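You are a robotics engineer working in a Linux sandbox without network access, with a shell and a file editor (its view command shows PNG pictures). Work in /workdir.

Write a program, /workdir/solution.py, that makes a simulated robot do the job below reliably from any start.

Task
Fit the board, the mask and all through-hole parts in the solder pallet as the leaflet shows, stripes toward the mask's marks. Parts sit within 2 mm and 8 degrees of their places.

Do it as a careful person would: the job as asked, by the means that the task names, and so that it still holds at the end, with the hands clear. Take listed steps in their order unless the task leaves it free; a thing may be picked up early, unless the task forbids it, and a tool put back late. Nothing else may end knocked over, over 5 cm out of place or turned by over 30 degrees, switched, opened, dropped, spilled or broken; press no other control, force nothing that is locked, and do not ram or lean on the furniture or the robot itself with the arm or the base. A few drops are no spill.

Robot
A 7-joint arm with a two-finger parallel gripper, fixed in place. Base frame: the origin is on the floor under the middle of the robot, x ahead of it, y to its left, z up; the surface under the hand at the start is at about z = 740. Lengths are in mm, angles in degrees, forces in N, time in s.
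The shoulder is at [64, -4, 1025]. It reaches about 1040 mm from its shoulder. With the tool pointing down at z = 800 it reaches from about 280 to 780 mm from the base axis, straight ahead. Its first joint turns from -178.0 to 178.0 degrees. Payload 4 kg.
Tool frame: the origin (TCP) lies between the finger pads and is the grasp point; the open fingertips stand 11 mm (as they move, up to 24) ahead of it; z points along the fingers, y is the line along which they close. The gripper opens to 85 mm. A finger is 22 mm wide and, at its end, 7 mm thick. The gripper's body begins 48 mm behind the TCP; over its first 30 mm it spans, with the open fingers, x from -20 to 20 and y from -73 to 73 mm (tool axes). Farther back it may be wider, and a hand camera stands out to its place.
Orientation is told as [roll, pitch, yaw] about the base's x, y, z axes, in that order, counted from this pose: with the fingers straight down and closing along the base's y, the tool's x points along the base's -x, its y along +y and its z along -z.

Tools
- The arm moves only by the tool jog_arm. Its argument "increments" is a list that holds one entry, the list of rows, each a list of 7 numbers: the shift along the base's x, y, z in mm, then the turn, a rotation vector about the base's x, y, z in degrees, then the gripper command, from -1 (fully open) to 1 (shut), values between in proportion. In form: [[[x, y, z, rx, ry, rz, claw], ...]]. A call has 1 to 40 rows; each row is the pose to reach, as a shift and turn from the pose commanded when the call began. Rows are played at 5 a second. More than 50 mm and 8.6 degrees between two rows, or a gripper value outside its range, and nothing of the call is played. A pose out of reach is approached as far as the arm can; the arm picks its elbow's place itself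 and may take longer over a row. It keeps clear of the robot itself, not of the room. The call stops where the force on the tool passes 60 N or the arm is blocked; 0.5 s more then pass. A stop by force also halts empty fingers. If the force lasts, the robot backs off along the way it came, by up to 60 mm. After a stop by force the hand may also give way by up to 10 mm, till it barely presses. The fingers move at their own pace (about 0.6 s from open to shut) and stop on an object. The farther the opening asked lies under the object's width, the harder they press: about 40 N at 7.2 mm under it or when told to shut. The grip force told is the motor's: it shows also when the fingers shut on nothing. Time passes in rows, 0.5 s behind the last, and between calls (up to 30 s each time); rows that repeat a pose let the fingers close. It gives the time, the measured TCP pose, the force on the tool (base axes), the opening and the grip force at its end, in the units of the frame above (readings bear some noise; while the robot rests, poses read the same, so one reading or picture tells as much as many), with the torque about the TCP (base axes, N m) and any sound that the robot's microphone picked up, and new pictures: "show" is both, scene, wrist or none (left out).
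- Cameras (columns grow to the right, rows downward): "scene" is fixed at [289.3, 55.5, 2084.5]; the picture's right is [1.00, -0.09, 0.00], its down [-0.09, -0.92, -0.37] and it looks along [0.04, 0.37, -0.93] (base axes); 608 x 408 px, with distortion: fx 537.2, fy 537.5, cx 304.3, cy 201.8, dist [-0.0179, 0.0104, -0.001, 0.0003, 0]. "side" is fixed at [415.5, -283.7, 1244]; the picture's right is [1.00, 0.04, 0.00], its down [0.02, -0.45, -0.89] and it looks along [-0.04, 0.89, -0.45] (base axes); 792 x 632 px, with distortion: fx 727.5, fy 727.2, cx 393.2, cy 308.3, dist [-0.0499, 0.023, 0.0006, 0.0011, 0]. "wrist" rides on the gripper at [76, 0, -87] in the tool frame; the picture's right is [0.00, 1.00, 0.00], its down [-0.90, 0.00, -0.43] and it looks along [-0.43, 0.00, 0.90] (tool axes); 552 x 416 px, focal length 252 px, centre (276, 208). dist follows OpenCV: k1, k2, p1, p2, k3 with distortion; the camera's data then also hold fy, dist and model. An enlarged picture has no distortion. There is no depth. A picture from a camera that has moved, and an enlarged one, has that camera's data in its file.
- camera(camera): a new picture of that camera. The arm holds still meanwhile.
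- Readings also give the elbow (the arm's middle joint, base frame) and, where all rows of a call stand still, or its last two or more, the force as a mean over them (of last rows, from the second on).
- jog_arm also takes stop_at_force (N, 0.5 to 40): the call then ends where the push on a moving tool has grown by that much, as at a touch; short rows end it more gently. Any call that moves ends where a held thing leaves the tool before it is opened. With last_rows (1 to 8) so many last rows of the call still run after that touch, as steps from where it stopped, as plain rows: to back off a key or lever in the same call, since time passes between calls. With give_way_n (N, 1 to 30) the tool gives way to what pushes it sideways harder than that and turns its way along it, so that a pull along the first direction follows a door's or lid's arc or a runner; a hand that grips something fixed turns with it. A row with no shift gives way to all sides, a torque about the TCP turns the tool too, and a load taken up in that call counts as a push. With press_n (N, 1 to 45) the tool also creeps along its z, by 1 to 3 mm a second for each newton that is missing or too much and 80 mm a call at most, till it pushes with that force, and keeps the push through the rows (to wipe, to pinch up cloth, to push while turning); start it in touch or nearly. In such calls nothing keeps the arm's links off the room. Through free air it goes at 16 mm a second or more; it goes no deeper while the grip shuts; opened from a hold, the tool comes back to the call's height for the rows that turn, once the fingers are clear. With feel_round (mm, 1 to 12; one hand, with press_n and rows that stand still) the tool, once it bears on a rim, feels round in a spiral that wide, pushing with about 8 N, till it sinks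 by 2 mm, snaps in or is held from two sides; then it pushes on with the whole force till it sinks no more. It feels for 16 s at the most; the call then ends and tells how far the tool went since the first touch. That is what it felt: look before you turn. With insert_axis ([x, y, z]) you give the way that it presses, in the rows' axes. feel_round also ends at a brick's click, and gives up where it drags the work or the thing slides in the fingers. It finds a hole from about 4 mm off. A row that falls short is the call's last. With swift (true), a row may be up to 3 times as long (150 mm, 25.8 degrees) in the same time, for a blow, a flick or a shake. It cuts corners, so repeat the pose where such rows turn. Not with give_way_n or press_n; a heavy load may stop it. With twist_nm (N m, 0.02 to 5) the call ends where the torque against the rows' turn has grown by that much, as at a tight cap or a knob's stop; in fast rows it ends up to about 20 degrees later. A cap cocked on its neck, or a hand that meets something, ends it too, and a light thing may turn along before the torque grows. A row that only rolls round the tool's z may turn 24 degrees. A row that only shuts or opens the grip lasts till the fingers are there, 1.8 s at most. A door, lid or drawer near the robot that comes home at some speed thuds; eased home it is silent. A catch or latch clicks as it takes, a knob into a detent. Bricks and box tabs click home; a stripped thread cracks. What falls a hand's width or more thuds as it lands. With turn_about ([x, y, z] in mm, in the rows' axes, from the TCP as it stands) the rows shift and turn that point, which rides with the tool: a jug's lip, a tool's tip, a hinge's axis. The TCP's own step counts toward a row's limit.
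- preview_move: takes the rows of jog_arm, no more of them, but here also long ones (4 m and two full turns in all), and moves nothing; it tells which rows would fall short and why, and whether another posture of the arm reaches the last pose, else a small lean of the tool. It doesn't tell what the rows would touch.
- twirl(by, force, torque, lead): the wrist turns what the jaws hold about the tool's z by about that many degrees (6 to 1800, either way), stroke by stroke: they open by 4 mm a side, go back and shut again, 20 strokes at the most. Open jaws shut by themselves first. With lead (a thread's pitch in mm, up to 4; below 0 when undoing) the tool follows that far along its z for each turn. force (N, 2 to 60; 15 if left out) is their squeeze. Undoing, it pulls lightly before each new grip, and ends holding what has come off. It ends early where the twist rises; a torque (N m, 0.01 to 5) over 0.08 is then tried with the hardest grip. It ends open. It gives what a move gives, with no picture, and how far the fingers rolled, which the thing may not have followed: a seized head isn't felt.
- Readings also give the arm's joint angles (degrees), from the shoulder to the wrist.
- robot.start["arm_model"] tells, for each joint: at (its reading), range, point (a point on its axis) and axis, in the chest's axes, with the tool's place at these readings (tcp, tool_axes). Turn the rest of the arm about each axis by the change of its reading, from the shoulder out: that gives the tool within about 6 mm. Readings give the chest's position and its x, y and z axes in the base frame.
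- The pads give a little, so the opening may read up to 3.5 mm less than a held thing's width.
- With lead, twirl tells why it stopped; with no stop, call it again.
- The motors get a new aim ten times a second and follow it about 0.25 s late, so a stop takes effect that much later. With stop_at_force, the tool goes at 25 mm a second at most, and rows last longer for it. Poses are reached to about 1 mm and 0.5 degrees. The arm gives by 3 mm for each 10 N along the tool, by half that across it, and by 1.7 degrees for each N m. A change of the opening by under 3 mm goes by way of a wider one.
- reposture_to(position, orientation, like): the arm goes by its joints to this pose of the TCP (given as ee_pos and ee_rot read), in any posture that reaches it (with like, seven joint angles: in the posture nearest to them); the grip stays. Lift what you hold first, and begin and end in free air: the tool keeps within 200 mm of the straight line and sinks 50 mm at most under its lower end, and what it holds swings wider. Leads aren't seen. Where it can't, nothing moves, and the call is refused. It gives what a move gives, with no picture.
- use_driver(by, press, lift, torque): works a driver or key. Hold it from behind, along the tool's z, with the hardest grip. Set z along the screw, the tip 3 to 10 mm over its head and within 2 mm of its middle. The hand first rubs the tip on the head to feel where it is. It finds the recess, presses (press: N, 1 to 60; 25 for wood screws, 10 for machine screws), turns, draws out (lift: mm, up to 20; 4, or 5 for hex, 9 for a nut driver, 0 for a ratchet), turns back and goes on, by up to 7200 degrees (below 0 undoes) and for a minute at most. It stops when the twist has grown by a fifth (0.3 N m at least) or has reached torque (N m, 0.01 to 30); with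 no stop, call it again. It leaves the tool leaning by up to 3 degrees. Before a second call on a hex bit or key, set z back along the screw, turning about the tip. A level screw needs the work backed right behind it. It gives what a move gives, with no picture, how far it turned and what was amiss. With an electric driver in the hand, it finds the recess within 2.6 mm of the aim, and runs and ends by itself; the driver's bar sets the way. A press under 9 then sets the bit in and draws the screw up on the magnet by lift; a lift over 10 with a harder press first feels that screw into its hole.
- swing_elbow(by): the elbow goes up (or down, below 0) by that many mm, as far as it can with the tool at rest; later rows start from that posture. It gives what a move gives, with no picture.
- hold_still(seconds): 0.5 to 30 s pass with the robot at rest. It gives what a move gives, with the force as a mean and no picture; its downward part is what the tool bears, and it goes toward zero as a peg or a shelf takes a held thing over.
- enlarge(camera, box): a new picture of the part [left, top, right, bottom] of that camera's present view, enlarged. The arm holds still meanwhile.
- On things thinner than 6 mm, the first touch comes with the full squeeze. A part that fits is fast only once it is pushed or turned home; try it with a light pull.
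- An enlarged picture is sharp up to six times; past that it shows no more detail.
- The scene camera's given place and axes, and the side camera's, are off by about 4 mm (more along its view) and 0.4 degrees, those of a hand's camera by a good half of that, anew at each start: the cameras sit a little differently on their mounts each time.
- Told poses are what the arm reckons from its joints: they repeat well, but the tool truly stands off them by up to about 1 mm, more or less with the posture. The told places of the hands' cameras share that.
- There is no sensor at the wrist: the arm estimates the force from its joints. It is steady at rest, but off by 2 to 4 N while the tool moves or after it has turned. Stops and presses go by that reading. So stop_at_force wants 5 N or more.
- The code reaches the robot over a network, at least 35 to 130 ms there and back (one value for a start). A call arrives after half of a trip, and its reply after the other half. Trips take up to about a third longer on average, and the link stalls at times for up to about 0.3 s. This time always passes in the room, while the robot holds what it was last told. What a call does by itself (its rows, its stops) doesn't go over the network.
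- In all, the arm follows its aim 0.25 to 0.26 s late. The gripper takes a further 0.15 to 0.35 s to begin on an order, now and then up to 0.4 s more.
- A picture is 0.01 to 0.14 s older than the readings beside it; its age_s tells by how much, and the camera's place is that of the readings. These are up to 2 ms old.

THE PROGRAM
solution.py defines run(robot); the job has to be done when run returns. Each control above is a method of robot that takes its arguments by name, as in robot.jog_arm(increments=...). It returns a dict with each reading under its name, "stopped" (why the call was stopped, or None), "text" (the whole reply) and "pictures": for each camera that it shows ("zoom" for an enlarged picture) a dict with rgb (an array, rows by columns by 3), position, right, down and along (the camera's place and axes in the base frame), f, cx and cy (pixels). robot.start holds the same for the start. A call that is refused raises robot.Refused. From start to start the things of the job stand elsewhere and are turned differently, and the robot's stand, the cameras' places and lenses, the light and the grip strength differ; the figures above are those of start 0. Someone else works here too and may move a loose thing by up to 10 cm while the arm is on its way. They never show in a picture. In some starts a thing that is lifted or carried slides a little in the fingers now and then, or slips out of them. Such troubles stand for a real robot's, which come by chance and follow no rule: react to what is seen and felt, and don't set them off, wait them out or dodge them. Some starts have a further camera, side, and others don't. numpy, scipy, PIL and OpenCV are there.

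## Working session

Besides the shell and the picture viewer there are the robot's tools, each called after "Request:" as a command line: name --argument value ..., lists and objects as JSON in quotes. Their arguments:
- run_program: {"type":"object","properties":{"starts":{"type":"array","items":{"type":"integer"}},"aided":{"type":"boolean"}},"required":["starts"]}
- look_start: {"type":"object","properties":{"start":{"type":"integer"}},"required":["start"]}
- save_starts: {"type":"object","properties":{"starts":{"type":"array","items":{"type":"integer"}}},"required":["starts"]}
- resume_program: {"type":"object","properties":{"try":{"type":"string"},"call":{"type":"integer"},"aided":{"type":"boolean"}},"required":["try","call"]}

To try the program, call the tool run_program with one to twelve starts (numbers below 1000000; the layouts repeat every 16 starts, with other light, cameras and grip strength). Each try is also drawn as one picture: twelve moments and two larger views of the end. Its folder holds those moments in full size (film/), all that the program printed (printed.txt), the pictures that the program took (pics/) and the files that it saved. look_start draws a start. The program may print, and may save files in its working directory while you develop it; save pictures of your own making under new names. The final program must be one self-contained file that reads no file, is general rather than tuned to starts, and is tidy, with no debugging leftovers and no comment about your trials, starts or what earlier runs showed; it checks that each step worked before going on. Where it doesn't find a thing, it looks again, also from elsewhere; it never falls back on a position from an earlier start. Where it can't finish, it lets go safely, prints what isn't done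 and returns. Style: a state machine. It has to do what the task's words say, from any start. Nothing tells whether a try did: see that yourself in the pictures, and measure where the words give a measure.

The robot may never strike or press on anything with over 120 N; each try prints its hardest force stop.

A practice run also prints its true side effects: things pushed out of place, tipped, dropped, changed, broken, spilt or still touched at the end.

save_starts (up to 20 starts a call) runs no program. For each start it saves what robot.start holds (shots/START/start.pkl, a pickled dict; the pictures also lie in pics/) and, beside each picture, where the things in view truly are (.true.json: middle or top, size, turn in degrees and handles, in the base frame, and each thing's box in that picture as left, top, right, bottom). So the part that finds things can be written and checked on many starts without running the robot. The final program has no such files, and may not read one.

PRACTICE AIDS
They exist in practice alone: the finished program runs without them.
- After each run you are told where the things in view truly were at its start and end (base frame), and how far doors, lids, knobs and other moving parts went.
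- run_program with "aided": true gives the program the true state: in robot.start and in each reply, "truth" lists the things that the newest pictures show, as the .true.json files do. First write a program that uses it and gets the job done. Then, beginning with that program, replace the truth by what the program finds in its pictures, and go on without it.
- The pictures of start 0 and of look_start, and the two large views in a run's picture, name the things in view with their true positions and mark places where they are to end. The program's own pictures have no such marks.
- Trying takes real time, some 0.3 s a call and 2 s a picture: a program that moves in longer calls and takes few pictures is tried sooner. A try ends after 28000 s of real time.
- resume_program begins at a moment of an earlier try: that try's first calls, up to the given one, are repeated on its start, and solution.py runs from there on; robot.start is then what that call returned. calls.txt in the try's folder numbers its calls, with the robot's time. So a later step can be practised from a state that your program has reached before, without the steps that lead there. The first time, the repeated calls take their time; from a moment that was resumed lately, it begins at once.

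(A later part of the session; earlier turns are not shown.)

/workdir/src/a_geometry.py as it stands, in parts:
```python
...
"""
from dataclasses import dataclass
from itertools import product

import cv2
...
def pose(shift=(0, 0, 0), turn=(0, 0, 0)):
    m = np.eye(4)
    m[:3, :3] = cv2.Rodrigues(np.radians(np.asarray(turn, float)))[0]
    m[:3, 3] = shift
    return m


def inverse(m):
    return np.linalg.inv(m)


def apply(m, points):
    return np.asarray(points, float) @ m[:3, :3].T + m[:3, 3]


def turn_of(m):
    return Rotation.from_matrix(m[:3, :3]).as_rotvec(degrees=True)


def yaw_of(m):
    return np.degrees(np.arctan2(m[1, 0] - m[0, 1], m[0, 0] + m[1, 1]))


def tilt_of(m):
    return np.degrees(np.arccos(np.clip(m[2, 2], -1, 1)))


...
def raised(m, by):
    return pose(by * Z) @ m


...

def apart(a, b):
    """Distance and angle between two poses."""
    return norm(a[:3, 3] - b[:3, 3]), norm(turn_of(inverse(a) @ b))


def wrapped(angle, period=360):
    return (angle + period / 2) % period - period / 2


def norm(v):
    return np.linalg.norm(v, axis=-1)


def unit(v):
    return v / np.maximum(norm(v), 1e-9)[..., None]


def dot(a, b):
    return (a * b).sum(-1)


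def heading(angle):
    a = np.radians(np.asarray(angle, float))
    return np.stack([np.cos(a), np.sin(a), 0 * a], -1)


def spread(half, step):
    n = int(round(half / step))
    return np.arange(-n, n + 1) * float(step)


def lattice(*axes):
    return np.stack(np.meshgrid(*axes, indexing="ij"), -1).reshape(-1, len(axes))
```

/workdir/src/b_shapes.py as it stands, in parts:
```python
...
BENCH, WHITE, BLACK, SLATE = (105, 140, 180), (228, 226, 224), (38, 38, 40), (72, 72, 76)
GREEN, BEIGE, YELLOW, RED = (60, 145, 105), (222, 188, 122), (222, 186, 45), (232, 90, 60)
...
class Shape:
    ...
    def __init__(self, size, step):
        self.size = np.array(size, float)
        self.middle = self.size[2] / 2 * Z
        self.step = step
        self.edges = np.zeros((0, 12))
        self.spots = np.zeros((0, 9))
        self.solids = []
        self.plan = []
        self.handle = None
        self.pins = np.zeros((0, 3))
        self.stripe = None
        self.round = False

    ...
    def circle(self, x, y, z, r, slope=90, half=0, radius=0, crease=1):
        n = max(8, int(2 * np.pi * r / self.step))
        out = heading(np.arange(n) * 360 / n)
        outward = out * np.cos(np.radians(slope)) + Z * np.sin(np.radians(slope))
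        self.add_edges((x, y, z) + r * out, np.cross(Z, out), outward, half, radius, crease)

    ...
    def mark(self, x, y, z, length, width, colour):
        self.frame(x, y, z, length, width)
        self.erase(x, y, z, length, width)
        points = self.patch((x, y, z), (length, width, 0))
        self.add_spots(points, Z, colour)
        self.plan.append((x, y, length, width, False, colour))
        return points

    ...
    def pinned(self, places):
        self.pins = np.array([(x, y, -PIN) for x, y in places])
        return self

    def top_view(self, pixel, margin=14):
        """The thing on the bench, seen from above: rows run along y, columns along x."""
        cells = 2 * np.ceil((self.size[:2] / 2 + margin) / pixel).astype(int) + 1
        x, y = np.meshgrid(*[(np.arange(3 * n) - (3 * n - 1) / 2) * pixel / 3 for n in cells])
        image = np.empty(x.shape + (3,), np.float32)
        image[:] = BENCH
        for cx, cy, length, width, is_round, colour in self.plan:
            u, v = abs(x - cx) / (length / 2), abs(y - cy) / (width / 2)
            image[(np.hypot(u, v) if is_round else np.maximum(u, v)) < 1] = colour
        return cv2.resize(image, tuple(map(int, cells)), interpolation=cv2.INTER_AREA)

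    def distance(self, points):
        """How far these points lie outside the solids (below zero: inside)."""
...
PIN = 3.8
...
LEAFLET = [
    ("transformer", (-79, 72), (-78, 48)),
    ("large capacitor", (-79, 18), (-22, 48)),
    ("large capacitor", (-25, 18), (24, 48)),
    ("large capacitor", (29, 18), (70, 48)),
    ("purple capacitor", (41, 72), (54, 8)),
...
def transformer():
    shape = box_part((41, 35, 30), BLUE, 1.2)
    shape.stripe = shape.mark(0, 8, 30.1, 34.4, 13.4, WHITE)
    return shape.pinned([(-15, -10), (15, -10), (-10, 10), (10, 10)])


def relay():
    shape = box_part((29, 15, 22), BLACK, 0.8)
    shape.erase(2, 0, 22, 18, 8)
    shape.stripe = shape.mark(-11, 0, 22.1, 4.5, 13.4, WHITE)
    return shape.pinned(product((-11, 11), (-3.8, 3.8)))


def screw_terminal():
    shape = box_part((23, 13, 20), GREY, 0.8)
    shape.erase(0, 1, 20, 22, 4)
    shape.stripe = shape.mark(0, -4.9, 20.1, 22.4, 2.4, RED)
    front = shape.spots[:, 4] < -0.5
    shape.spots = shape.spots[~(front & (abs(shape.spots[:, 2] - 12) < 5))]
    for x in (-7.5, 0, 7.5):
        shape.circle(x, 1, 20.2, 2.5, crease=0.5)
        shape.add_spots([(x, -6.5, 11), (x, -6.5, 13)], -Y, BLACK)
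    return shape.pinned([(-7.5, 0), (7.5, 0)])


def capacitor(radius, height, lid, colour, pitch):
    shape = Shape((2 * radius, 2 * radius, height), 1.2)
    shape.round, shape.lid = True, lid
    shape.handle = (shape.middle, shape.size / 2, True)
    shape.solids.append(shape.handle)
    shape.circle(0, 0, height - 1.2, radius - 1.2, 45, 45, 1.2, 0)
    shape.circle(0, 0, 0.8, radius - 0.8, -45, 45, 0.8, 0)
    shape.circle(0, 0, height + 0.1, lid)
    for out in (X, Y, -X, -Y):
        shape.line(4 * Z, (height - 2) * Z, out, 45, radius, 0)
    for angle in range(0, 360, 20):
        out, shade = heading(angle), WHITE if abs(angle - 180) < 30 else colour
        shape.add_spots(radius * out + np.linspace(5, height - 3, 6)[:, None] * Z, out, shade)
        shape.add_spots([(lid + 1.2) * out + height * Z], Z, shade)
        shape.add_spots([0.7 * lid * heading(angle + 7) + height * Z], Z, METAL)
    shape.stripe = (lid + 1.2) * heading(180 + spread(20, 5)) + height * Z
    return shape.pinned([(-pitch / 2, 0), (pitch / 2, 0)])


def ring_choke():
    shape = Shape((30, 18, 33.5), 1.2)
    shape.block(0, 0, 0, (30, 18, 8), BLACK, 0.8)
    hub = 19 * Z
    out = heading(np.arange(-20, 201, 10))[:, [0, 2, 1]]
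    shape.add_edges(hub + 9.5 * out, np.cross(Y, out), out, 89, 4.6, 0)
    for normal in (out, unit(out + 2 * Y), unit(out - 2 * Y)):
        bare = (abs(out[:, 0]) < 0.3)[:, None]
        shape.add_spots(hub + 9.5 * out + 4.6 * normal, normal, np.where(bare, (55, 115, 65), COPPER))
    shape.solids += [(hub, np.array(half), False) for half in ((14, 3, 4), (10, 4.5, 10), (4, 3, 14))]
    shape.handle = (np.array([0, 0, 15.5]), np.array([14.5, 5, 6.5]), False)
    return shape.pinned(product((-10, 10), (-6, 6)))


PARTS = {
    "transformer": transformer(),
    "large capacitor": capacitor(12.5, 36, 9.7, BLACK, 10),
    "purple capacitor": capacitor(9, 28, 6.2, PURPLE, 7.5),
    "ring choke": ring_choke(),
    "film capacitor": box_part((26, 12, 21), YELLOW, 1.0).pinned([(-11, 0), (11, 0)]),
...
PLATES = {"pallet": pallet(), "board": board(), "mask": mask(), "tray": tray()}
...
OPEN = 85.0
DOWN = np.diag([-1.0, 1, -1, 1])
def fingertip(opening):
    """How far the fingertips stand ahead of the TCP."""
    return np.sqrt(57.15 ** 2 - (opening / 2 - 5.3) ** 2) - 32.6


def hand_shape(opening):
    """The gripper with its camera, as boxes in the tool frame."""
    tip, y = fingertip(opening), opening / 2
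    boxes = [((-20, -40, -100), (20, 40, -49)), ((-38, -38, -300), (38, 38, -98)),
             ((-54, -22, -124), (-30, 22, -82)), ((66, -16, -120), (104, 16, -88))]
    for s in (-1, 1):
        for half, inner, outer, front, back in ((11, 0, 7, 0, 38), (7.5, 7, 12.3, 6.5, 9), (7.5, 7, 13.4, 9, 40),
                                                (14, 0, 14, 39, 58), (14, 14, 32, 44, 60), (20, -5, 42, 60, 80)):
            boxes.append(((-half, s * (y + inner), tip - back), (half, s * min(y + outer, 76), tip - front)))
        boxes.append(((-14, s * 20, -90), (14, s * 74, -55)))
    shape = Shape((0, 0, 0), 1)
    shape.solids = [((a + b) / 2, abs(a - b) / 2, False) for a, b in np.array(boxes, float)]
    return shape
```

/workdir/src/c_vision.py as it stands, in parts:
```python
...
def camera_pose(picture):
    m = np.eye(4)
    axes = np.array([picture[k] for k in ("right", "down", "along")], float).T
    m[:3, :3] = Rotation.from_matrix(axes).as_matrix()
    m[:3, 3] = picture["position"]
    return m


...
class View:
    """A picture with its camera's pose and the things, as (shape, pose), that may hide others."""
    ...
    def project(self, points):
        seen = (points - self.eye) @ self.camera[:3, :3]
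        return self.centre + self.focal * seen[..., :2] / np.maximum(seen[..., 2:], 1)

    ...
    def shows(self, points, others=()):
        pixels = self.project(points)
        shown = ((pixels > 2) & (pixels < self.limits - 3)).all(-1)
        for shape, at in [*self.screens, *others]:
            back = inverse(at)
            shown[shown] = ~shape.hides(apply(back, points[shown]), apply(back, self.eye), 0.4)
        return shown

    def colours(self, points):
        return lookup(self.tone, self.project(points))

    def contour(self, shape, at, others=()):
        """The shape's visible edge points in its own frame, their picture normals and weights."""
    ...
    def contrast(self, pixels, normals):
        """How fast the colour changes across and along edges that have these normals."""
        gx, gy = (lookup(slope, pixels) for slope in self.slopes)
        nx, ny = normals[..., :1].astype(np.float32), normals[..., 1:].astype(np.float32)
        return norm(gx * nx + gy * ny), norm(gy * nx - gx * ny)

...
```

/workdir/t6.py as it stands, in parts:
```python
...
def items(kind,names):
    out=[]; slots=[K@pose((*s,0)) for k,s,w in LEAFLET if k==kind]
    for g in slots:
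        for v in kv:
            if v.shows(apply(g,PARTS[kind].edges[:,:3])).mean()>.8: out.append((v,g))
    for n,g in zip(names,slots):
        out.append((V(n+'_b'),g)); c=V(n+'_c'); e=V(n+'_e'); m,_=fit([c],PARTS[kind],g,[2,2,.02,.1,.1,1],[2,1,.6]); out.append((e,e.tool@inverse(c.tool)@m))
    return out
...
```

```bash
cd /workdir && python3 - <<'E'
s=open('src/a_geometry.py').read()
s=s.replace("from dataclasses import dataclass\nfrom itertools import product","from dataclasses import dataclass\nfrom functools import lru_cache\nfrom itertools import product")
s=s.replace('''def apart(a, b):''','''def between(a, b, part):
    return pose(part * (b - a)[:3, 3]) @ a @ pose(turn=part * turn_of(inverse(a) @ b))


def apart(a, b):''')
s=s.replace('''def spread(half, step):''','''def bearing(v):
    return np.degrees(np.arctan2(v[1], v[0]))


def spread(half, step):''')
open('src/a_geometry.py','w').write(s)

s=open('src/b_shapes.py').read()
s=s.replace("""        self.handle = None
        self.pins""","""        self.handle = None
        self.closings = (0, 180)
        self.pins""")
s=s.replace("""        self.pins = np.array([(x, y, -PIN) for x, y in places])
        return self
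""","""        self.pins = np.array([(x, y, -PIN) for x, y in places])
        self.closings = range(0, 360, 30 if self.round else 90)
        return self

    def skin(self, step):
        \"\"\"Points all over the solids and at the pins' ends.\"\"\"
        points = [self.pins]
        for middle, half, is_round in self.solids:
            cube = lattice(*[np.linspace(-1, 1, min(int(2 * h / step) + 2, 12)) for h in half])
            cube = cube[abs(cube).max(1) == 1]
            if is_round:
                cube[:, :2] /= np.maximum(norm(cube[:, :2]), 1)[:, None]
            points.append(middle + half * cube)
        return np.vstack(points)
""")
s=s.replace("shape.mark(0, 8, 30.1, 34.4, 13.4, WHITE)","shape.mark(0, 8.1, 30.1, 34.4, 13.3, WHITE)")
s=s.replace("shape.mark(-11, 0, 22.1, 4.5, 13.4, WHITE)","shape.mark(-11, 0, 22.1, 4.4, 13.3, WHITE)")
s=s.replace("shape.mark(0, -4.9, 20.1, 22.4, 2.4, RED)","shape.mark(0, -4.8, 20.1, 22.6, 2.4, RED)").replace("shape.circle(x, 1, 20.2, 2.5, crease=0.5)","shape.circle(x, 1.4, 20.1, 2.5, crease=0.5)")
s=s.replace("""    shape.circle(0, 0, height - 1.2, radius - 1.2, 45, 45, 1.2, 0)
    shape.circle(0, 0, 0.8, radius - 0.8, -45, 45, 0.8, 0)
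    shape.circle(0, 0, height + 0.1, lid)
""","""    shape.circle(0, 0, height - 1.6, radius - 1.6, 45, 45, 1.6, 0)
    shape.circle(0, 0, 0.8, radius - 0.8, -45, 45, 0.8, 0)
    shape.circle(0, 0, 3.1, radius, 0, crease=0.4)
    shape.circle(0, 0, height, lid)
""").replace("capacitor(12.5, 36, 9.7,","capacitor(12.5, 36, 9.6,").replace("capacitor(9, 28, 6.2,","capacitor(9, 28, 6.1,")
s=s.replace("hub = 19 * Z","hub = 19.2 * Z").replace("hub + 9.5 * out, np.cross(Y, out), out, 89, 4.6, 0","hub + 10 * out, np.cross(Y, out), out, 89, 4.5, 0").replace("hub + 9.5 * out + 4.6 * normal","hub + 10 * out + 4.5 * normal")
s=s.replace("shape.handle = (np.array([0, 0, 15.5]), np.array([14.5, 5, 6.5]), False)","shape.handle = (15 * Z, np.array([14.4, 5, 7]), False)")
s=s.replace("def hand_shape(opening):","@lru_cache(None)\ndef hand_shape(opening):")
s+='''

@lru_cache(None)
def hand_skin(opening):
    return hand_shape(opening).skin(3.5)
'''
open('src/b_shapes.py','w').write(s)

s=open('src/c_vision.py').read().rstrip('\n')+'\n'
s+='''

def best_poses(views, shape, poses, shifts, others, count):
    """Tries each pose at each shift and gives those whose edges show best."""
    ranked = []
    for at in poses:
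        score, expected = np.zeros(len(shifts)), 10
        for view in views:
            points, normals, weights = view.contour(shape, at, others)
            some = slice(None, None, len(points) // 120 + 1)
            if len(points):
                pixels = view.project(apply(at, points[some]) + shifts[:, None])
                across, along = view.contrast(pixels, normals[some])
                score += np.maximum(across - 1.5 * along, 0) / (across + 3 * view.faint) @ weights[some]
                expected += weights[some].sum()
        ranked.append((score.max() / expected, pose(shifts[score.argmax()]) @ at))
    return [at for _, at in sorted(ranked, key=lambda entry: -entry[0])[:count]]


def stripe_turned(view, shape, at, others=()):
    """A capacitor's pose, turned about its axis to the stripe on its rim and the cross on its lid."""
    top, angles = shape.size[2] * Z, np.arange(360)
    rim = apply(at, top + (shape.lid + 1) * heading(angles))
    shown = view.shows(rim, others)
    if shown.mean() < 0.7 or unit(view.eye - apply(at, top)) @ at[:3, 2] < 0.2:
        return None
    light = view.colours(rim)[:, 1]
    light = np.where(shown, light - np.median(light[shown]), 0)
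    lit = (abs(wrapped(angles[:, None] - angles)) <= 32) @ np.minimum(light, 0.6 * light.max()) / 65
    if lit.max() < 0.12:
        return None
    turns = angles[lit.argmax()] - 180 + spread(15, 0.5)
    arms = heading(turns[:, None, None] + 90 * np.arange(4)[:, None]) * np.linspace(2, 0.65 * shape.lid, 8)[:, None]
    cross = view.colours(apply(at, top + arms)).mean((1, 2, 3))
    dark = np.maximum((cross.min() + cross.max()) / 2 - cross, 1e-6)
    return at @ pose(turn=np.average(turns, weights=dark) * Z)


def mount_error(sights, shape, guess):
    """The wrist camera's error on its mount, from fits, as (view, pose), of one level thing.

    Also gives the thing's pose and by how much the worst view disagrees.
    """
    marks = []
    for view, at in sights:
        points, normals, _ = view.contour(shape, at)
        marks.append((view, points[::4], normals[::4], view.project(apply(at, points[::4]))))

    def unpacked(x):
        return pose(x[:3], x[3:6]), guess @ pose(x[6:9], x[9] * Z), x[10:].reshape(-1, 3)

    def errors(x):
        error, at, play = unpacked(x)
        out = [x[:6] / (3, 3, 4, 0.4, 0.4, 0.4), x[8:9], play.ravel() / 0.3]
        for (view, points, normals, pixels), shift in zip(marks, play):
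            seen = view.camera @ inverse(view.camera @ error) @ pose(shift) @ at
            out.append(dot(view.project(apply(seen, points)) - pixels, normals))
        return np.concatenate(out)

    error, at, play = unpacked(least_squares(errors, np.zeros(10 + 3 * len(marks)), method="lm").x)
    return error, at, norm(play).max()
'''
open('src/c_vision.py','w').write(s)
E
cat > src/d_arm.py <<'E'


# ---------------------------------------------------------------- the arm

SHOULDER, WRIST = np.array([60.0, 0, 1025]), 310.0
BENCH_HEIGHT = 740.0
CLEAR = BENCH_HEIGHT + 56


class Slipped(Exception):
    """The held thing has left the fingers."""


class Blocked(Exception):
    """The arm did not get where it was sent."""


def wrist_from_shoulder(tool):
    return tool[:3, 3] - WRIST * tool[:3, 2] - SHOULDER


def stretch(tool):
    return norm(wrist_from_shoulder(tool))


def wrist_turn(tool):
    """Roughly the last joint's angle; it is 0 with the camera on the side away from the robot."""
    return wrapped(yaw_of(tool @ DOWN) - bearing(wrist_from_shoulder(tool)) + 180)


def tool_pose(place, twist, lean):
    return pose(place, lean) @ pose(turn=twist * Z) @ DOWN


def twist_and_lean(tool):
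    twist = yaw_of(tool @ DOWN)
    return twist, turn_of(tool @ DOWN @ pose(turn=-twist * Z))


class Arm:
    """Moves the tool to poses in the base frame, works the fingers and takes pictures."""

    def __init__(self, robot):
        self.robot = robot
        self.read(robot.start)
        self.aim, self.free_moves = self.tool, 1
        self.opening = OPEN
        self.load = None
        self.lens = robot.start["pictures"]["wrist"]
        self.mount = inverse(self.tool) @ camera_pose(self.lens)
        self.mount_error = np.eye(4)

    def read(self, reply):
        turn = Rotation.from_euler("xyz", reply["ee_rot"], degrees=True).as_rotvec(degrees=True)
        self.tool = pose(reply["ee_pos"], turn) @ DOWN
        self.width, self.force = reply["width"], np.array(reply["force"], float)
        self.last_joint = reply["joint angles"][6]

    def play(self, poses, guard=None):
        """Sends the tool through the poses; tells whether that went without a stop."""
        options = {"stop_at_force": guard} if guard else {}
        claw = np.clip(1 - 2 * self.opening / OPEN, -1, 1)
        for first in range(0, len(poses), 22):
            batch = poses[first:first + 22]
            rows = [np.r_[(p - self.aim)[:3, 3], turn_of(p @ inverse(self.aim)), claw].tolist() for p in batch]
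            reply = self.robot.jog_arm(increments=[rows], **options)
            self.read(reply)
            self.aim = batch[-1]
            distance, angle = apart(self.aim, self.tool)
            stopped = reply["stopped"] or distance > 7 or angle > 3
            if stopped:
                self.aim, self.free_moves = self.tool, 0
            if self.load is not None and self.width < 4:
                raise Slipped
            if stopped:
                return False
        return True

    def settle(self):
        """Draws the reckoned aim toward the reading; the two agree on average in free air."""
        self.free_moves = min(self.free_moves + 1, 5)
        self.aim = between(self.aim, self.tool, 1 / self.free_moves)

    def slide(self, target, step=20, guard=None):
        """Goes straight to the pose; tells whether that went without a stop."""
        distance, angle = apart(self.aim, target)
        n = int(max(distance / step, angle / 6)) + 1
        return self.play([between(self.aim, target, min(i / n, 1)) for i in range(1, n + 3)], guard)

    def lower(self, target, step=5, guard=14):
        """Goes straight to the pose until something resists; tells whether it got there."""
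        idle = self.force
        for _ in range(3):
            if self.slide(target, step, guard):
                return True
            if norm(self.force - idle) > guard / 2:
                break
        return False

    def cleared(self, tool):
        """The pose, raised as far as hand and load need to pass over everything on the bench."""
        points = hand_skin(20) if self.load is None else np.vstack([hand_skin(20), self.load])
        return raised(tool, max(0, CLEAR - apply(tool, points)[:, 2].min()))

    def travel(self, target):
        """Goes up, across and down to the pose, the way round that the last joint allows."""
        start, end = self.cleared(self.aim), self.cleared(target)
        (twist, lean), (last_twist, last_lean) = twist_and_lean(start), twist_and_lean(end)
        sweep = wrapped(bearing(wrist_from_shoulder(end)) - bearing(wrist_from_shoulder(start)))
        turn = wrist_turn(end) - self.last_joint + sweep
        turn += wrapped(last_twist - twist - turn)
        step = 45 if self.load is None else 30
        n = int(1.5 * max(apart(start, end)[0] / step, np.hypot(turn, norm(last_lean - lean)) / 7.5)) + 1
        poses = self.plumb(self.aim, start)
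        for part in np.arange(1, n + 1) / n:
            part = part * part * (3 - 2 * part)
            place = (start + part * (end - start))[:3, 3]
            poses.append(self.cleared(tool_pose(place, twist + part * turn, lean + part * (last_lean - lean))))
        if not self.play(poses + self.plumb(end, target) + [target] * 3):
            raise Blocked
        self.settle()

    @staticmethod
    def plumb(a, b):
        n = int(np.ceil(apart(a, b)[0] / 15))
        return [between(a, b, (i + 1) / n) for i in range(n)]

    def set_fingers(self, opening):
        self.opening, self.load = opening, None
        self.play([self.aim] * 4)

    def vantage(self, point, distance, swing=0, lean=20):
        """A pose from which the wrist camera sees the point; it leans further as the reach asks."""
        out = bearing(point - SHOULDER)
        sight = apply(self.mount, distance * unit(np.array([0, -0.15, 1])))
        for angle in range(lean, 75, 5):
            tool = tool_pose(point, out - 180 + swing, angle * heading(out - 90)) @ pose(-sight)
            if stretch(self.cleared(tool)) < 695:
                break
        return self.cleared(tool)

    def look(self, point=None, zoom=3):
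        """The wrist camera's view, enlarged around the point if one is given."""
        if point is None:
            picture = self.robot.camera(camera="wrist")["pictures"]["wrist"]
        else:
            seen = apply(inverse(self.tool @ self.mount), point)
            size = np.array(self.lens["rgb"].shape[1::-1])
            half = size / zoom / 2
            middle = (self.lens["cx"], self.lens["cy"]) + self.lens["f"] * seen[:2] / seen[2]
            middle = np.clip(middle, half, size - half)
            box = np.r_[middle - half, middle + half].round().astype(int).tolist()
            picture = self.robot.enlarge(camera="wrist", box=box)["pictures"]["zoom"]
        hand = hand_shape(round(self.width + 1))
        return View(picture, camera_pose(picture) @ self.mount_error, [(hand, self.tool)])

    def overview(self):
        rows, columns = self.robot.start["pictures"]["scene"]["rgb"].shape[:2]
        picture = self.robot.enlarge(camera="scene", box=[0, 0, columns, rows])["pictures"]["zoom"]
        return View(picture, camera_pose(picture))
E
cat > src/e_grips.py <<'E'


# ---------------------------------------------------------------- choosing a grip

LET_GO = 4


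@dataclass
class Grip:
    """The tool's pose in a thing's frame, the width held and the opening to come in with."""
    tool: np.ndarray
    width: int
    opening: int


def clearance(points, obstacles):
    """The smallest gap between these points and the bench or an obstacle, given as (shape, pose)."""
    gap = points[:, 2].min() - BENCH_HEIGHT
    points = points[points[:, 2] < CLEAR + 15]
    for shape, at in obstacles:
        near = points[norm(points - apply(at, shape.middle)) < norm(shape.size) / 2 + 10]
        if len(near):
            gap = min(gap, shape.distance(apply(inverse(at), near)).min())
    return gap


def hand_clearance(tool, openings, obstacles):
    return min(clearance(apply(tool, hand_skin(opening)), obstacles) for opening in openings)


def awkwardness(tool):
    """A cost for leaning, twisting and stretching the arm; endless where the pose won't do."""
    lean, turn, span = tilt_of(tool @ DOWN), abs(wrist_turn(tool)), max(stretch(tool), stretch(raised(tool, 55)))
    if lean > 68 or turn > 140 or not 330 < span < 722:
        return np.inf
    return (lean / 120) ** 2 + lean / 1000 + (turn / 350) ** 2 + (max(span - 670, 0) / 100) ** 2


def possible_grips(shape, at, goal, sunk):
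    """Grips, as (merit, tool pose, width), that suit the arm at both of the thing's poses."""
    middle, half, is_round = shape.handle
    core = lattice(*[np.linspace(-0.95, 0.95, n) for n in (7, 7, 21)]) * half * (Z if is_round else 1)
    places = lattice(spread(8, 4), [0], spread(14, 1))
    first = bearing(at[2]) + 90 if is_round and 5 < tilt_of(at) < 175 else 0
    found = []
    for closing in first + np.array(shape.closings):
        across = heading(closing)
        if max(abs(across @ at[2, :3]), abs(across @ goal[2, :3])) > 0.5:
            continue
        width = round(2 * (half[0] if is_round else abs(across @ half)))
        for pitch in range(-180, 180, 5):
            frame = pose(middle, (closing - 90) * Z) @ pose(turn=pitch * Y) @ DOWN
            back = pose(-fingertip(width) * Z)
            if (at @ frame)[2, 2] > -0.3:
                continue
            cost = awkwardness(at @ frame @ back) + awkwardness(goal @ frame @ back)
            if cost == np.inf:
                continue
            inside = core @ frame[:3, :3] - places[:, None]
            held = ((abs(inside[..., 0]) < 10.5) & (inside[..., 2] < -0.5)).mean(1)
            merit = 0.6 * np.sqrt(np.minimum(held, 0.7)) - cost - abs(places[:, 0]) / 150
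            tips = apply(frame, places[:, None] + (11 * X, -11 * X))
            usable = held > 0.15
            for m, floor in ((at, 0), (goal, sunk)):
                usable &= apply(m, tips)[..., 2].min(1) > apply(m, shape.edges[:, :3])[:, 2].min() + floor
            found += [(merit[i], frame @ pose(places[i]) @ back, width) for i in np.flatnonzero(usable)]
    return sorted(found, key=lambda entry: -entry[0])


def choose_grip(shape, at, goal, sunk, obstacles):
    """The best grip to take a thing to its goal, where it lies sunk by so much; None if none will do."""
    best, best_merit = None, -np.inf
    for merit, tool, width in possible_grips(shape, at, goal, sunk):
        if merit <= best_merit:
            break
        gap = hand_clearance(goal @ tool, [width + LET_GO], obstacles)
        if gap < 1.2 or shape.distance(apply(tool, hand_skin(width + LET_GO))).min() < 1.4:
            continue
        for play in (6, 4, 3, 2):
            room = min(gap, hand_clearance(at @ tool, [width, width + 2 * play], obstacles), 2.4)
            total = merit - 0.15 * (2.4 - room) - 0.005 * (6 - play) ** 2
            if room > 0.8 and total > best_merit:
                best, best_merit = Grip(tool, width, width + 2 * play), total
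            if room >= min(gap, 2.4):
                break
    return best
E
cat > t7.py <<'E'
from dev import *
for s in (0,1,6,10,15):
    th={t['name'].split()[-1]:t for t in json.load(open(f'shots/{s}/pics/000_side.true.json'))['things']}
    P={n:pose((*th[n]['centre'][:2],740),th[n]['yaw']*Z) for n in ('pallet','board','mask','transformer')}
    P['tray']=P.pop('transformer')@pose((79,-72,0))
    W={n:[PLATES[n],P[n]] for n in P}; goals={'board':P['pallet']@pose(10*Z),'mask':P['pallet']@pose(11.6*Z)}
    for i,(k,sl,w) in enumerate(LEAFLET): W[i]=[PARTS[k],P['tray']@pose((*sl,9))]; goals[i]=P['pallet']@pose((*w,11.6))
    print('start',s)
    for n,g in goals.items():
        t0=time.time(); sh,at=W[n]; ob=[v for k,v in W.items() if k!=n]; gr=choose_grip(sh,at,g,0 if isinstance(n,str) else 8,ob)
        if gr is None: print(n,None)
        elif s==0 or isinstance(n,str) or n in (0,5,11): print(n,'twist %.0f lean %.0f'%(twist_and_lean(gr.tool)[0],tilt_of(gr.tool@DOWN)),gr.tool[:3,3],gr.width,gr.opening,'low %.1f'%apply(gr.tool,hand_skin(gr.width))[:,2].min(),'stretch %.0f %.0f'%(stretch(at@gr.tool),stretch(g@gr.tool)),'gap %.1f'%hand_clearance(g@gr.tool,[gr.width+4],ob),round(time.time()-t0,1))
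        W[n][1]=g
E
python3 t7.py
```

```text
start 0
board twist -90 lean 25 [-32.     0.93  29.75] 30 42 low 3.6 stretch 684 568 gap 14.0 0.0
mask None
0 twist -90 lean 15 [ 0.   -5.3  34.79] 41 53 low 10.2 stretch 594 673 gap 2.8 0.1
1 twist -90 lean 10 [ 0.   -3.14 35.82] 25 37 low 10.2 stretch 570 674 gap 2.5 0.2
2 twist -90 lean 10 [ 0.   -3.14 35.82] 25 37 low 10.2 stretch 583 656 gap 2.5 0.3
3 twist -90 lean 5 [ 0.   -1.58 36.03] 25 37 low 11.1 stretch 627 669 gap 3.4 0.3
4 twist -90 lean 5 [ 0.   -1.95 36.34] 18 30 low 11.0 stretch 681 635 gap 2.6 0.3
5 twist -120 lean 10 [ 0.02  0.04 36.78] 18 30 low 10.8 stretch 670 616 gap 3.0 0.2
6 twist -90 lean 10 [ 0.   -3.61 35.49] 29 41 low 10.1 stretch 638 664 gap 2.5 0.1
7 twist -90 lean 5 [ 0.   -2.18 35.43] 26 38 low 10.5 stretch 646 663 gap 2.8 0.1
8 twist -90 lean 0 [ 0.    0.   40.53] 26 38 low 16.5 stretch 636 669 gap 2.9 0.3
9 twist -90 lean 0 [ 0.   0.  40.8] 29 41 low 17.0 stretch 586 651 gap 2.9 0.3
10 twist -90 lean 0 [ 0.   0.  33.8] 29 41 low 10.0 stretch 597 623 gap 2.4 0.1
11 twist -90 lean 5 [-0.    2.68 41.69] 29 41 low 17.0 stretch 643 664 gap 2.4 0.4
12 twist -90 lean 0 [ 0.    0.   35.21] 23 35 low 11.0 stretch 546 638 gap 3.3 0.1
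13 twist -90 lean 0 [ 0.    0.   35.21] 23 35 low 11.0 stretch 560 620 gap 3.3 0.1
14 twist -90 lean 0 [ 0.    0.   35.21] 23 35 low 11.0 stretch 578 604 gap 3.3 0.1
start 1
board twist -90 lean 25 [-32.     0.93  29.75] 30 42 low 3.6 stretch 677 618 gap 14.0 0.0
mask None
0 twist -90 lean 25 [ 0.   -9.51 35.38] 41 53 low 10.4 stretch 556 675 gap 2.9 0.1
5 twist -60 lean 5 [ 0.98 -1.69 36.34] 18 30 low 11.0 stretch 623 665 gap 2.3 0.3
11 twist -90 lean 5 [ 0.   -2.68 41.69] 29 41 low 17.0 stretch 537 652 gap 2.4 0.4
start 6
board twist -90 lean 25 [-32.     0.93  29.75] 30 42 low 3.6 stretch 676 577 gap 14.0 0.0
mask twist -90 lean 35 [12.   -1.92 46.12] 30 42 low 20.4 stretch 704 513 gap 2.0 1.3
0 twist -90 lean 15 [ 0.   -5.3  34.79] 41 53 low 10.2 stretch 558 682 gap 2.8 0.1
5 twist -60 lean 5 [ 0.98 -1.69 36.34] 18 30 low 11.0 stretch 601 649 gap 2.3 0.4
11 twist -90 lean 5 [ 0.   -2.68 41.69] 29 41 low 17.0 stretch 502 626 gap 2.4 0.4
start 10
board twist -90 lean 20 [-32.     1.94  31.25] 30 42 low 5.2 stretch 684 563 gap 15.6 0.0
mask None
0 twist -90 lean 10 [ 0.   -3.38 34.2 ] 41 53 low 10.1 stretch 536 670 gap 2.7 0.1
5 twist -120 lean 0 [ 2.    3.46 36.43] 18 30 low 12.0 stretch 658 625 gap 4.2 0.4
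11 twist -90 lean 5 [-0.    2.68 41.69] 29 41 low 17.0 stretch 571 633 gap 2.4 0.5
start 15
board twist -90 lean 25 [-32.     0.93  29.75] 30 42 low 3.6 stretch 690 577 gap 14.0 0.0
mask None
0 twist -90 lean 15 [ 0.   -5.3  34.79] 41 53 low 10.2 stretch 518 681 gap 2.8 0.0
5 twist -120 lean 5 [ 1.01  1.76 36.69] 18 30 low 11.4 stretch 635 671 gap 3.6 0.3
11 twist -90 lean 5 [ 0.   -2.68 41.69] 29 41 low 17.0 stretch 525 636 gap 2.4 0.4
```

```bash
cd /workdir && python3 - <<'E'
s=open('src/e_grips.py').read()
s=s.replace("(turn / 350)","(turn / 500)").replace("merit = 0.6 * np.sqrt(np.minimum(held, 0.7)) - cost","merit = -0.12 / np.clip(held, 0.01, 0.65) - cost")
s=s.replace("[:, 2].min() + floor\n","[:, 2].min() + floor + 1.2\n")
s=s.replace('''def awkwardness(tool):''','''def letting_go(tool, width, obstacles):
    """The gap left when the fingers open, and the pose for that: a little toward the freer side."""
    options = []
    for side in (0, -1, 1):
        shifted = tool @ pose(side * Y)
        options.append((min(hand_clearance(shifted, [width + LET_GO], obstacles), ROOM), shifted))
        if options[0][0] > 1:
            break
    return max(options, key=lambda option: round(option[0], 1))


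def awkwardness(tool):''').replace("LET_GO = 4\n","LET_GO, ROOM = 4, 2.4\n")
a=s.index("        gap = hand_clearance(goal")
s=s[:a]+'''        gap = letting_go(goal @ tool, width, obstacles)[0]
        if gap < -0.6 or shape.distance(apply(tool, hand_skin(width + LET_GO))).min() < 1.4:
            continue
        for play in (6, 4, 3, 2):
            room = min(hand_clearance(at @ tool, [width, width + 2 * play], obstacles), ROOM)
            total = merit - 0.12 * (2 * ROOM - room - gap) - 0.005 * (6 - play) ** 2
            if room > 0.5 and total > best_merit:
                best, best_merit = Grip(tool, width, width + 2 * play), total
            if room == ROOM:
                break
    return best
'''
open('src/e_grips.py','w').write(s)
E
python3 t7.py
```

```text
start 0
board twist -90 lean 25 [-32.     0.09  31.57] 30 42 low 5.4 stretch 684 567 gap 15.8 0.0
mask twist -90 lean 45 [12.   -9.48 35.48] 30 42 low 10.9 stretch 696 460 gap -0.3 4.3
0 twist -90 lean 15 [ 0.   -1.44 35.83] 41 53 low 11.3 stretch 598 676 gap 3.8 0.1
1 twist -60 lean 10 [ 1.57 -2.72 35.82] 25 37 low 10.2 stretch 583 670 gap 2.5 0.2
2 twist -90 lean 10 [ 0.   -3.14 35.82] 25 37 low 10.2 stretch 583 656 gap 2.5 0.3
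3 twist -90 lean 5 [ 0.   -1.58 36.03] 25 37 low 11.1 stretch 627 669 gap 3.4 0.3
4 twist -90 lean 10 [ 0.   -3.89 36.09] 18 30 low 10.1 stretch 654 608 gap 2.3 0.2
5 twist -120 lean 10 [ 0.02  0.04 36.78] 18 30 low 10.8 stretch 670 616 gap 3.0 0.2
6 twist -90 lean 10 [ 0.   -3.61 35.49] 29 41 low 10.1 stretch 638 664 gap 2.5 0.1
7 twist -90 lean 5 [ 0.   -2.18 35.43] 26 38 low 10.5 stretch 646 663 gap 2.8 0.1
8 twist -90 lean 0 [ 0.    0.   34.53] 26 38 low 10.5 stretch 635 668 gap 0.6 0.2
9 twist 0 lean 0 [ 0.    0.   35.51] 15 27 low 11.0 stretch 585 651 gap 3.1 0.4
10 twist -90 lean 0 [ 0.   0.  34.8] 29 41 low 11.0 stretch 598 623 gap 3.4 0.1
11 twist 180 lean 0 [-4.    0.   35.51] 15 27 low 11.0 stretch 613 637 gap 3.1 0.5
12 twist -90 lean 0 [ 0.    0.   35.21] 23 35 low 11.0 stretch 546 638 gap 3.3 0.1
13 twist -90 lean 0 [ 0.    0.   35.21] 23 35 low 11.0 stretch 560 620 gap 3.3 0.1
14 twist -90 lean 0 [ 0.    0.   35.21] 23 35 low 11.0 stretch 578 604 gap 3.3 0.1
start 1
board twist -90 lean 25 [-32.     0.09  31.57] 30 42 low 5.4 stretch 676 617 gap 15.8 0.0
mask twist -90 lean 45 [12.   -9.48 35.48] 30 42 low 10.9 stretch 692 511 gap -0.3 4.2
0 twist -90 lean 25 [ 0.   -9.93 36.29] 41 53 low 11.3 stretch 556 675 gap 3.8 0.1
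5 twist -60 lean 5 [ 0.98 -1.69 36.34] 18 30 low 11.0 stretch 623 665 gap 2.3 0.3
11 twist 0 lean 0 [-4.    0.   35.51] 15 27 low 11.0 stretch 566 680 gap 3.1 0.4
start 6
board twist -90 lean 25 [-32.     0.09  31.57] 30 42 low 5.4 stretch 675 576 gap 15.8 0.0
mask twist -90 lean 40 [12.   -5.96 34.64] 30 42 low 9.4 stretch 682 489 gap -1.4 3.7
0 twist -90 lean 15 [ 0.   -1.44 35.83] 41 53 low 11.3 stretch 562 685 gap 3.8 0.1
5 twist -60 lean 5 [ 0.98 -1.69 36.34] 18 30 low 11.0 stretch 601 649 gap 2.3 0.4
11 twist 0 lean 0 [-4.    0.   35.51] 15 27 low 11.0 stretch 531 655 gap 3.1 0.5
start 10
board twist -90 lean 20 [-32.     1.6   32.19] 30 42 low 6.1 stretch 684 563 gap 16.5 0.0
mask twist -90 lean 45 [12.   -9.48 35.48] 30 42 low 10.9 stretch 695 433 gap -0.3 4.5
0 twist -90 lean 10 [-0.    0.55 34.89] 41 53 low 10.8 stretch 540 673 gap 3.3 0.1
5 twist -150 lean 0 [ 0.    0.   36.43] 18 30 low 12.0 stretch 654 622 gap 4.2 0.4
11 twist 180 lean 0 [-4.    0.   35.51] 15 27 low 11.0 stretch 542 606 gap 3.1 0.6
start 15
board twist -90 lean 25 [-32.     0.09  31.57] 30 42 low 5.4 stretch 689 576 gap 15.8 0.0
mask twist -90 lean 45 [12.   -9.48 35.48] 30 42 low 10.9 stretch 688 469 gap -0.3 4.2
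0 twist -90 lean 15 [ 0.   -1.44 35.83] 41 53 low 11.3 stretch 522 685 gap 3.8 0.0
5 twist -60 lean 5 [ 0.98 -1.69 36.34] 18 30 low 11.0 stretch 645 666 gap 2.3 0.3
11 twist 180 lean 0 [-4.    0.   35.51] 15 27 low 11.0 stretch 548 665 gap 3.1 0.4
```

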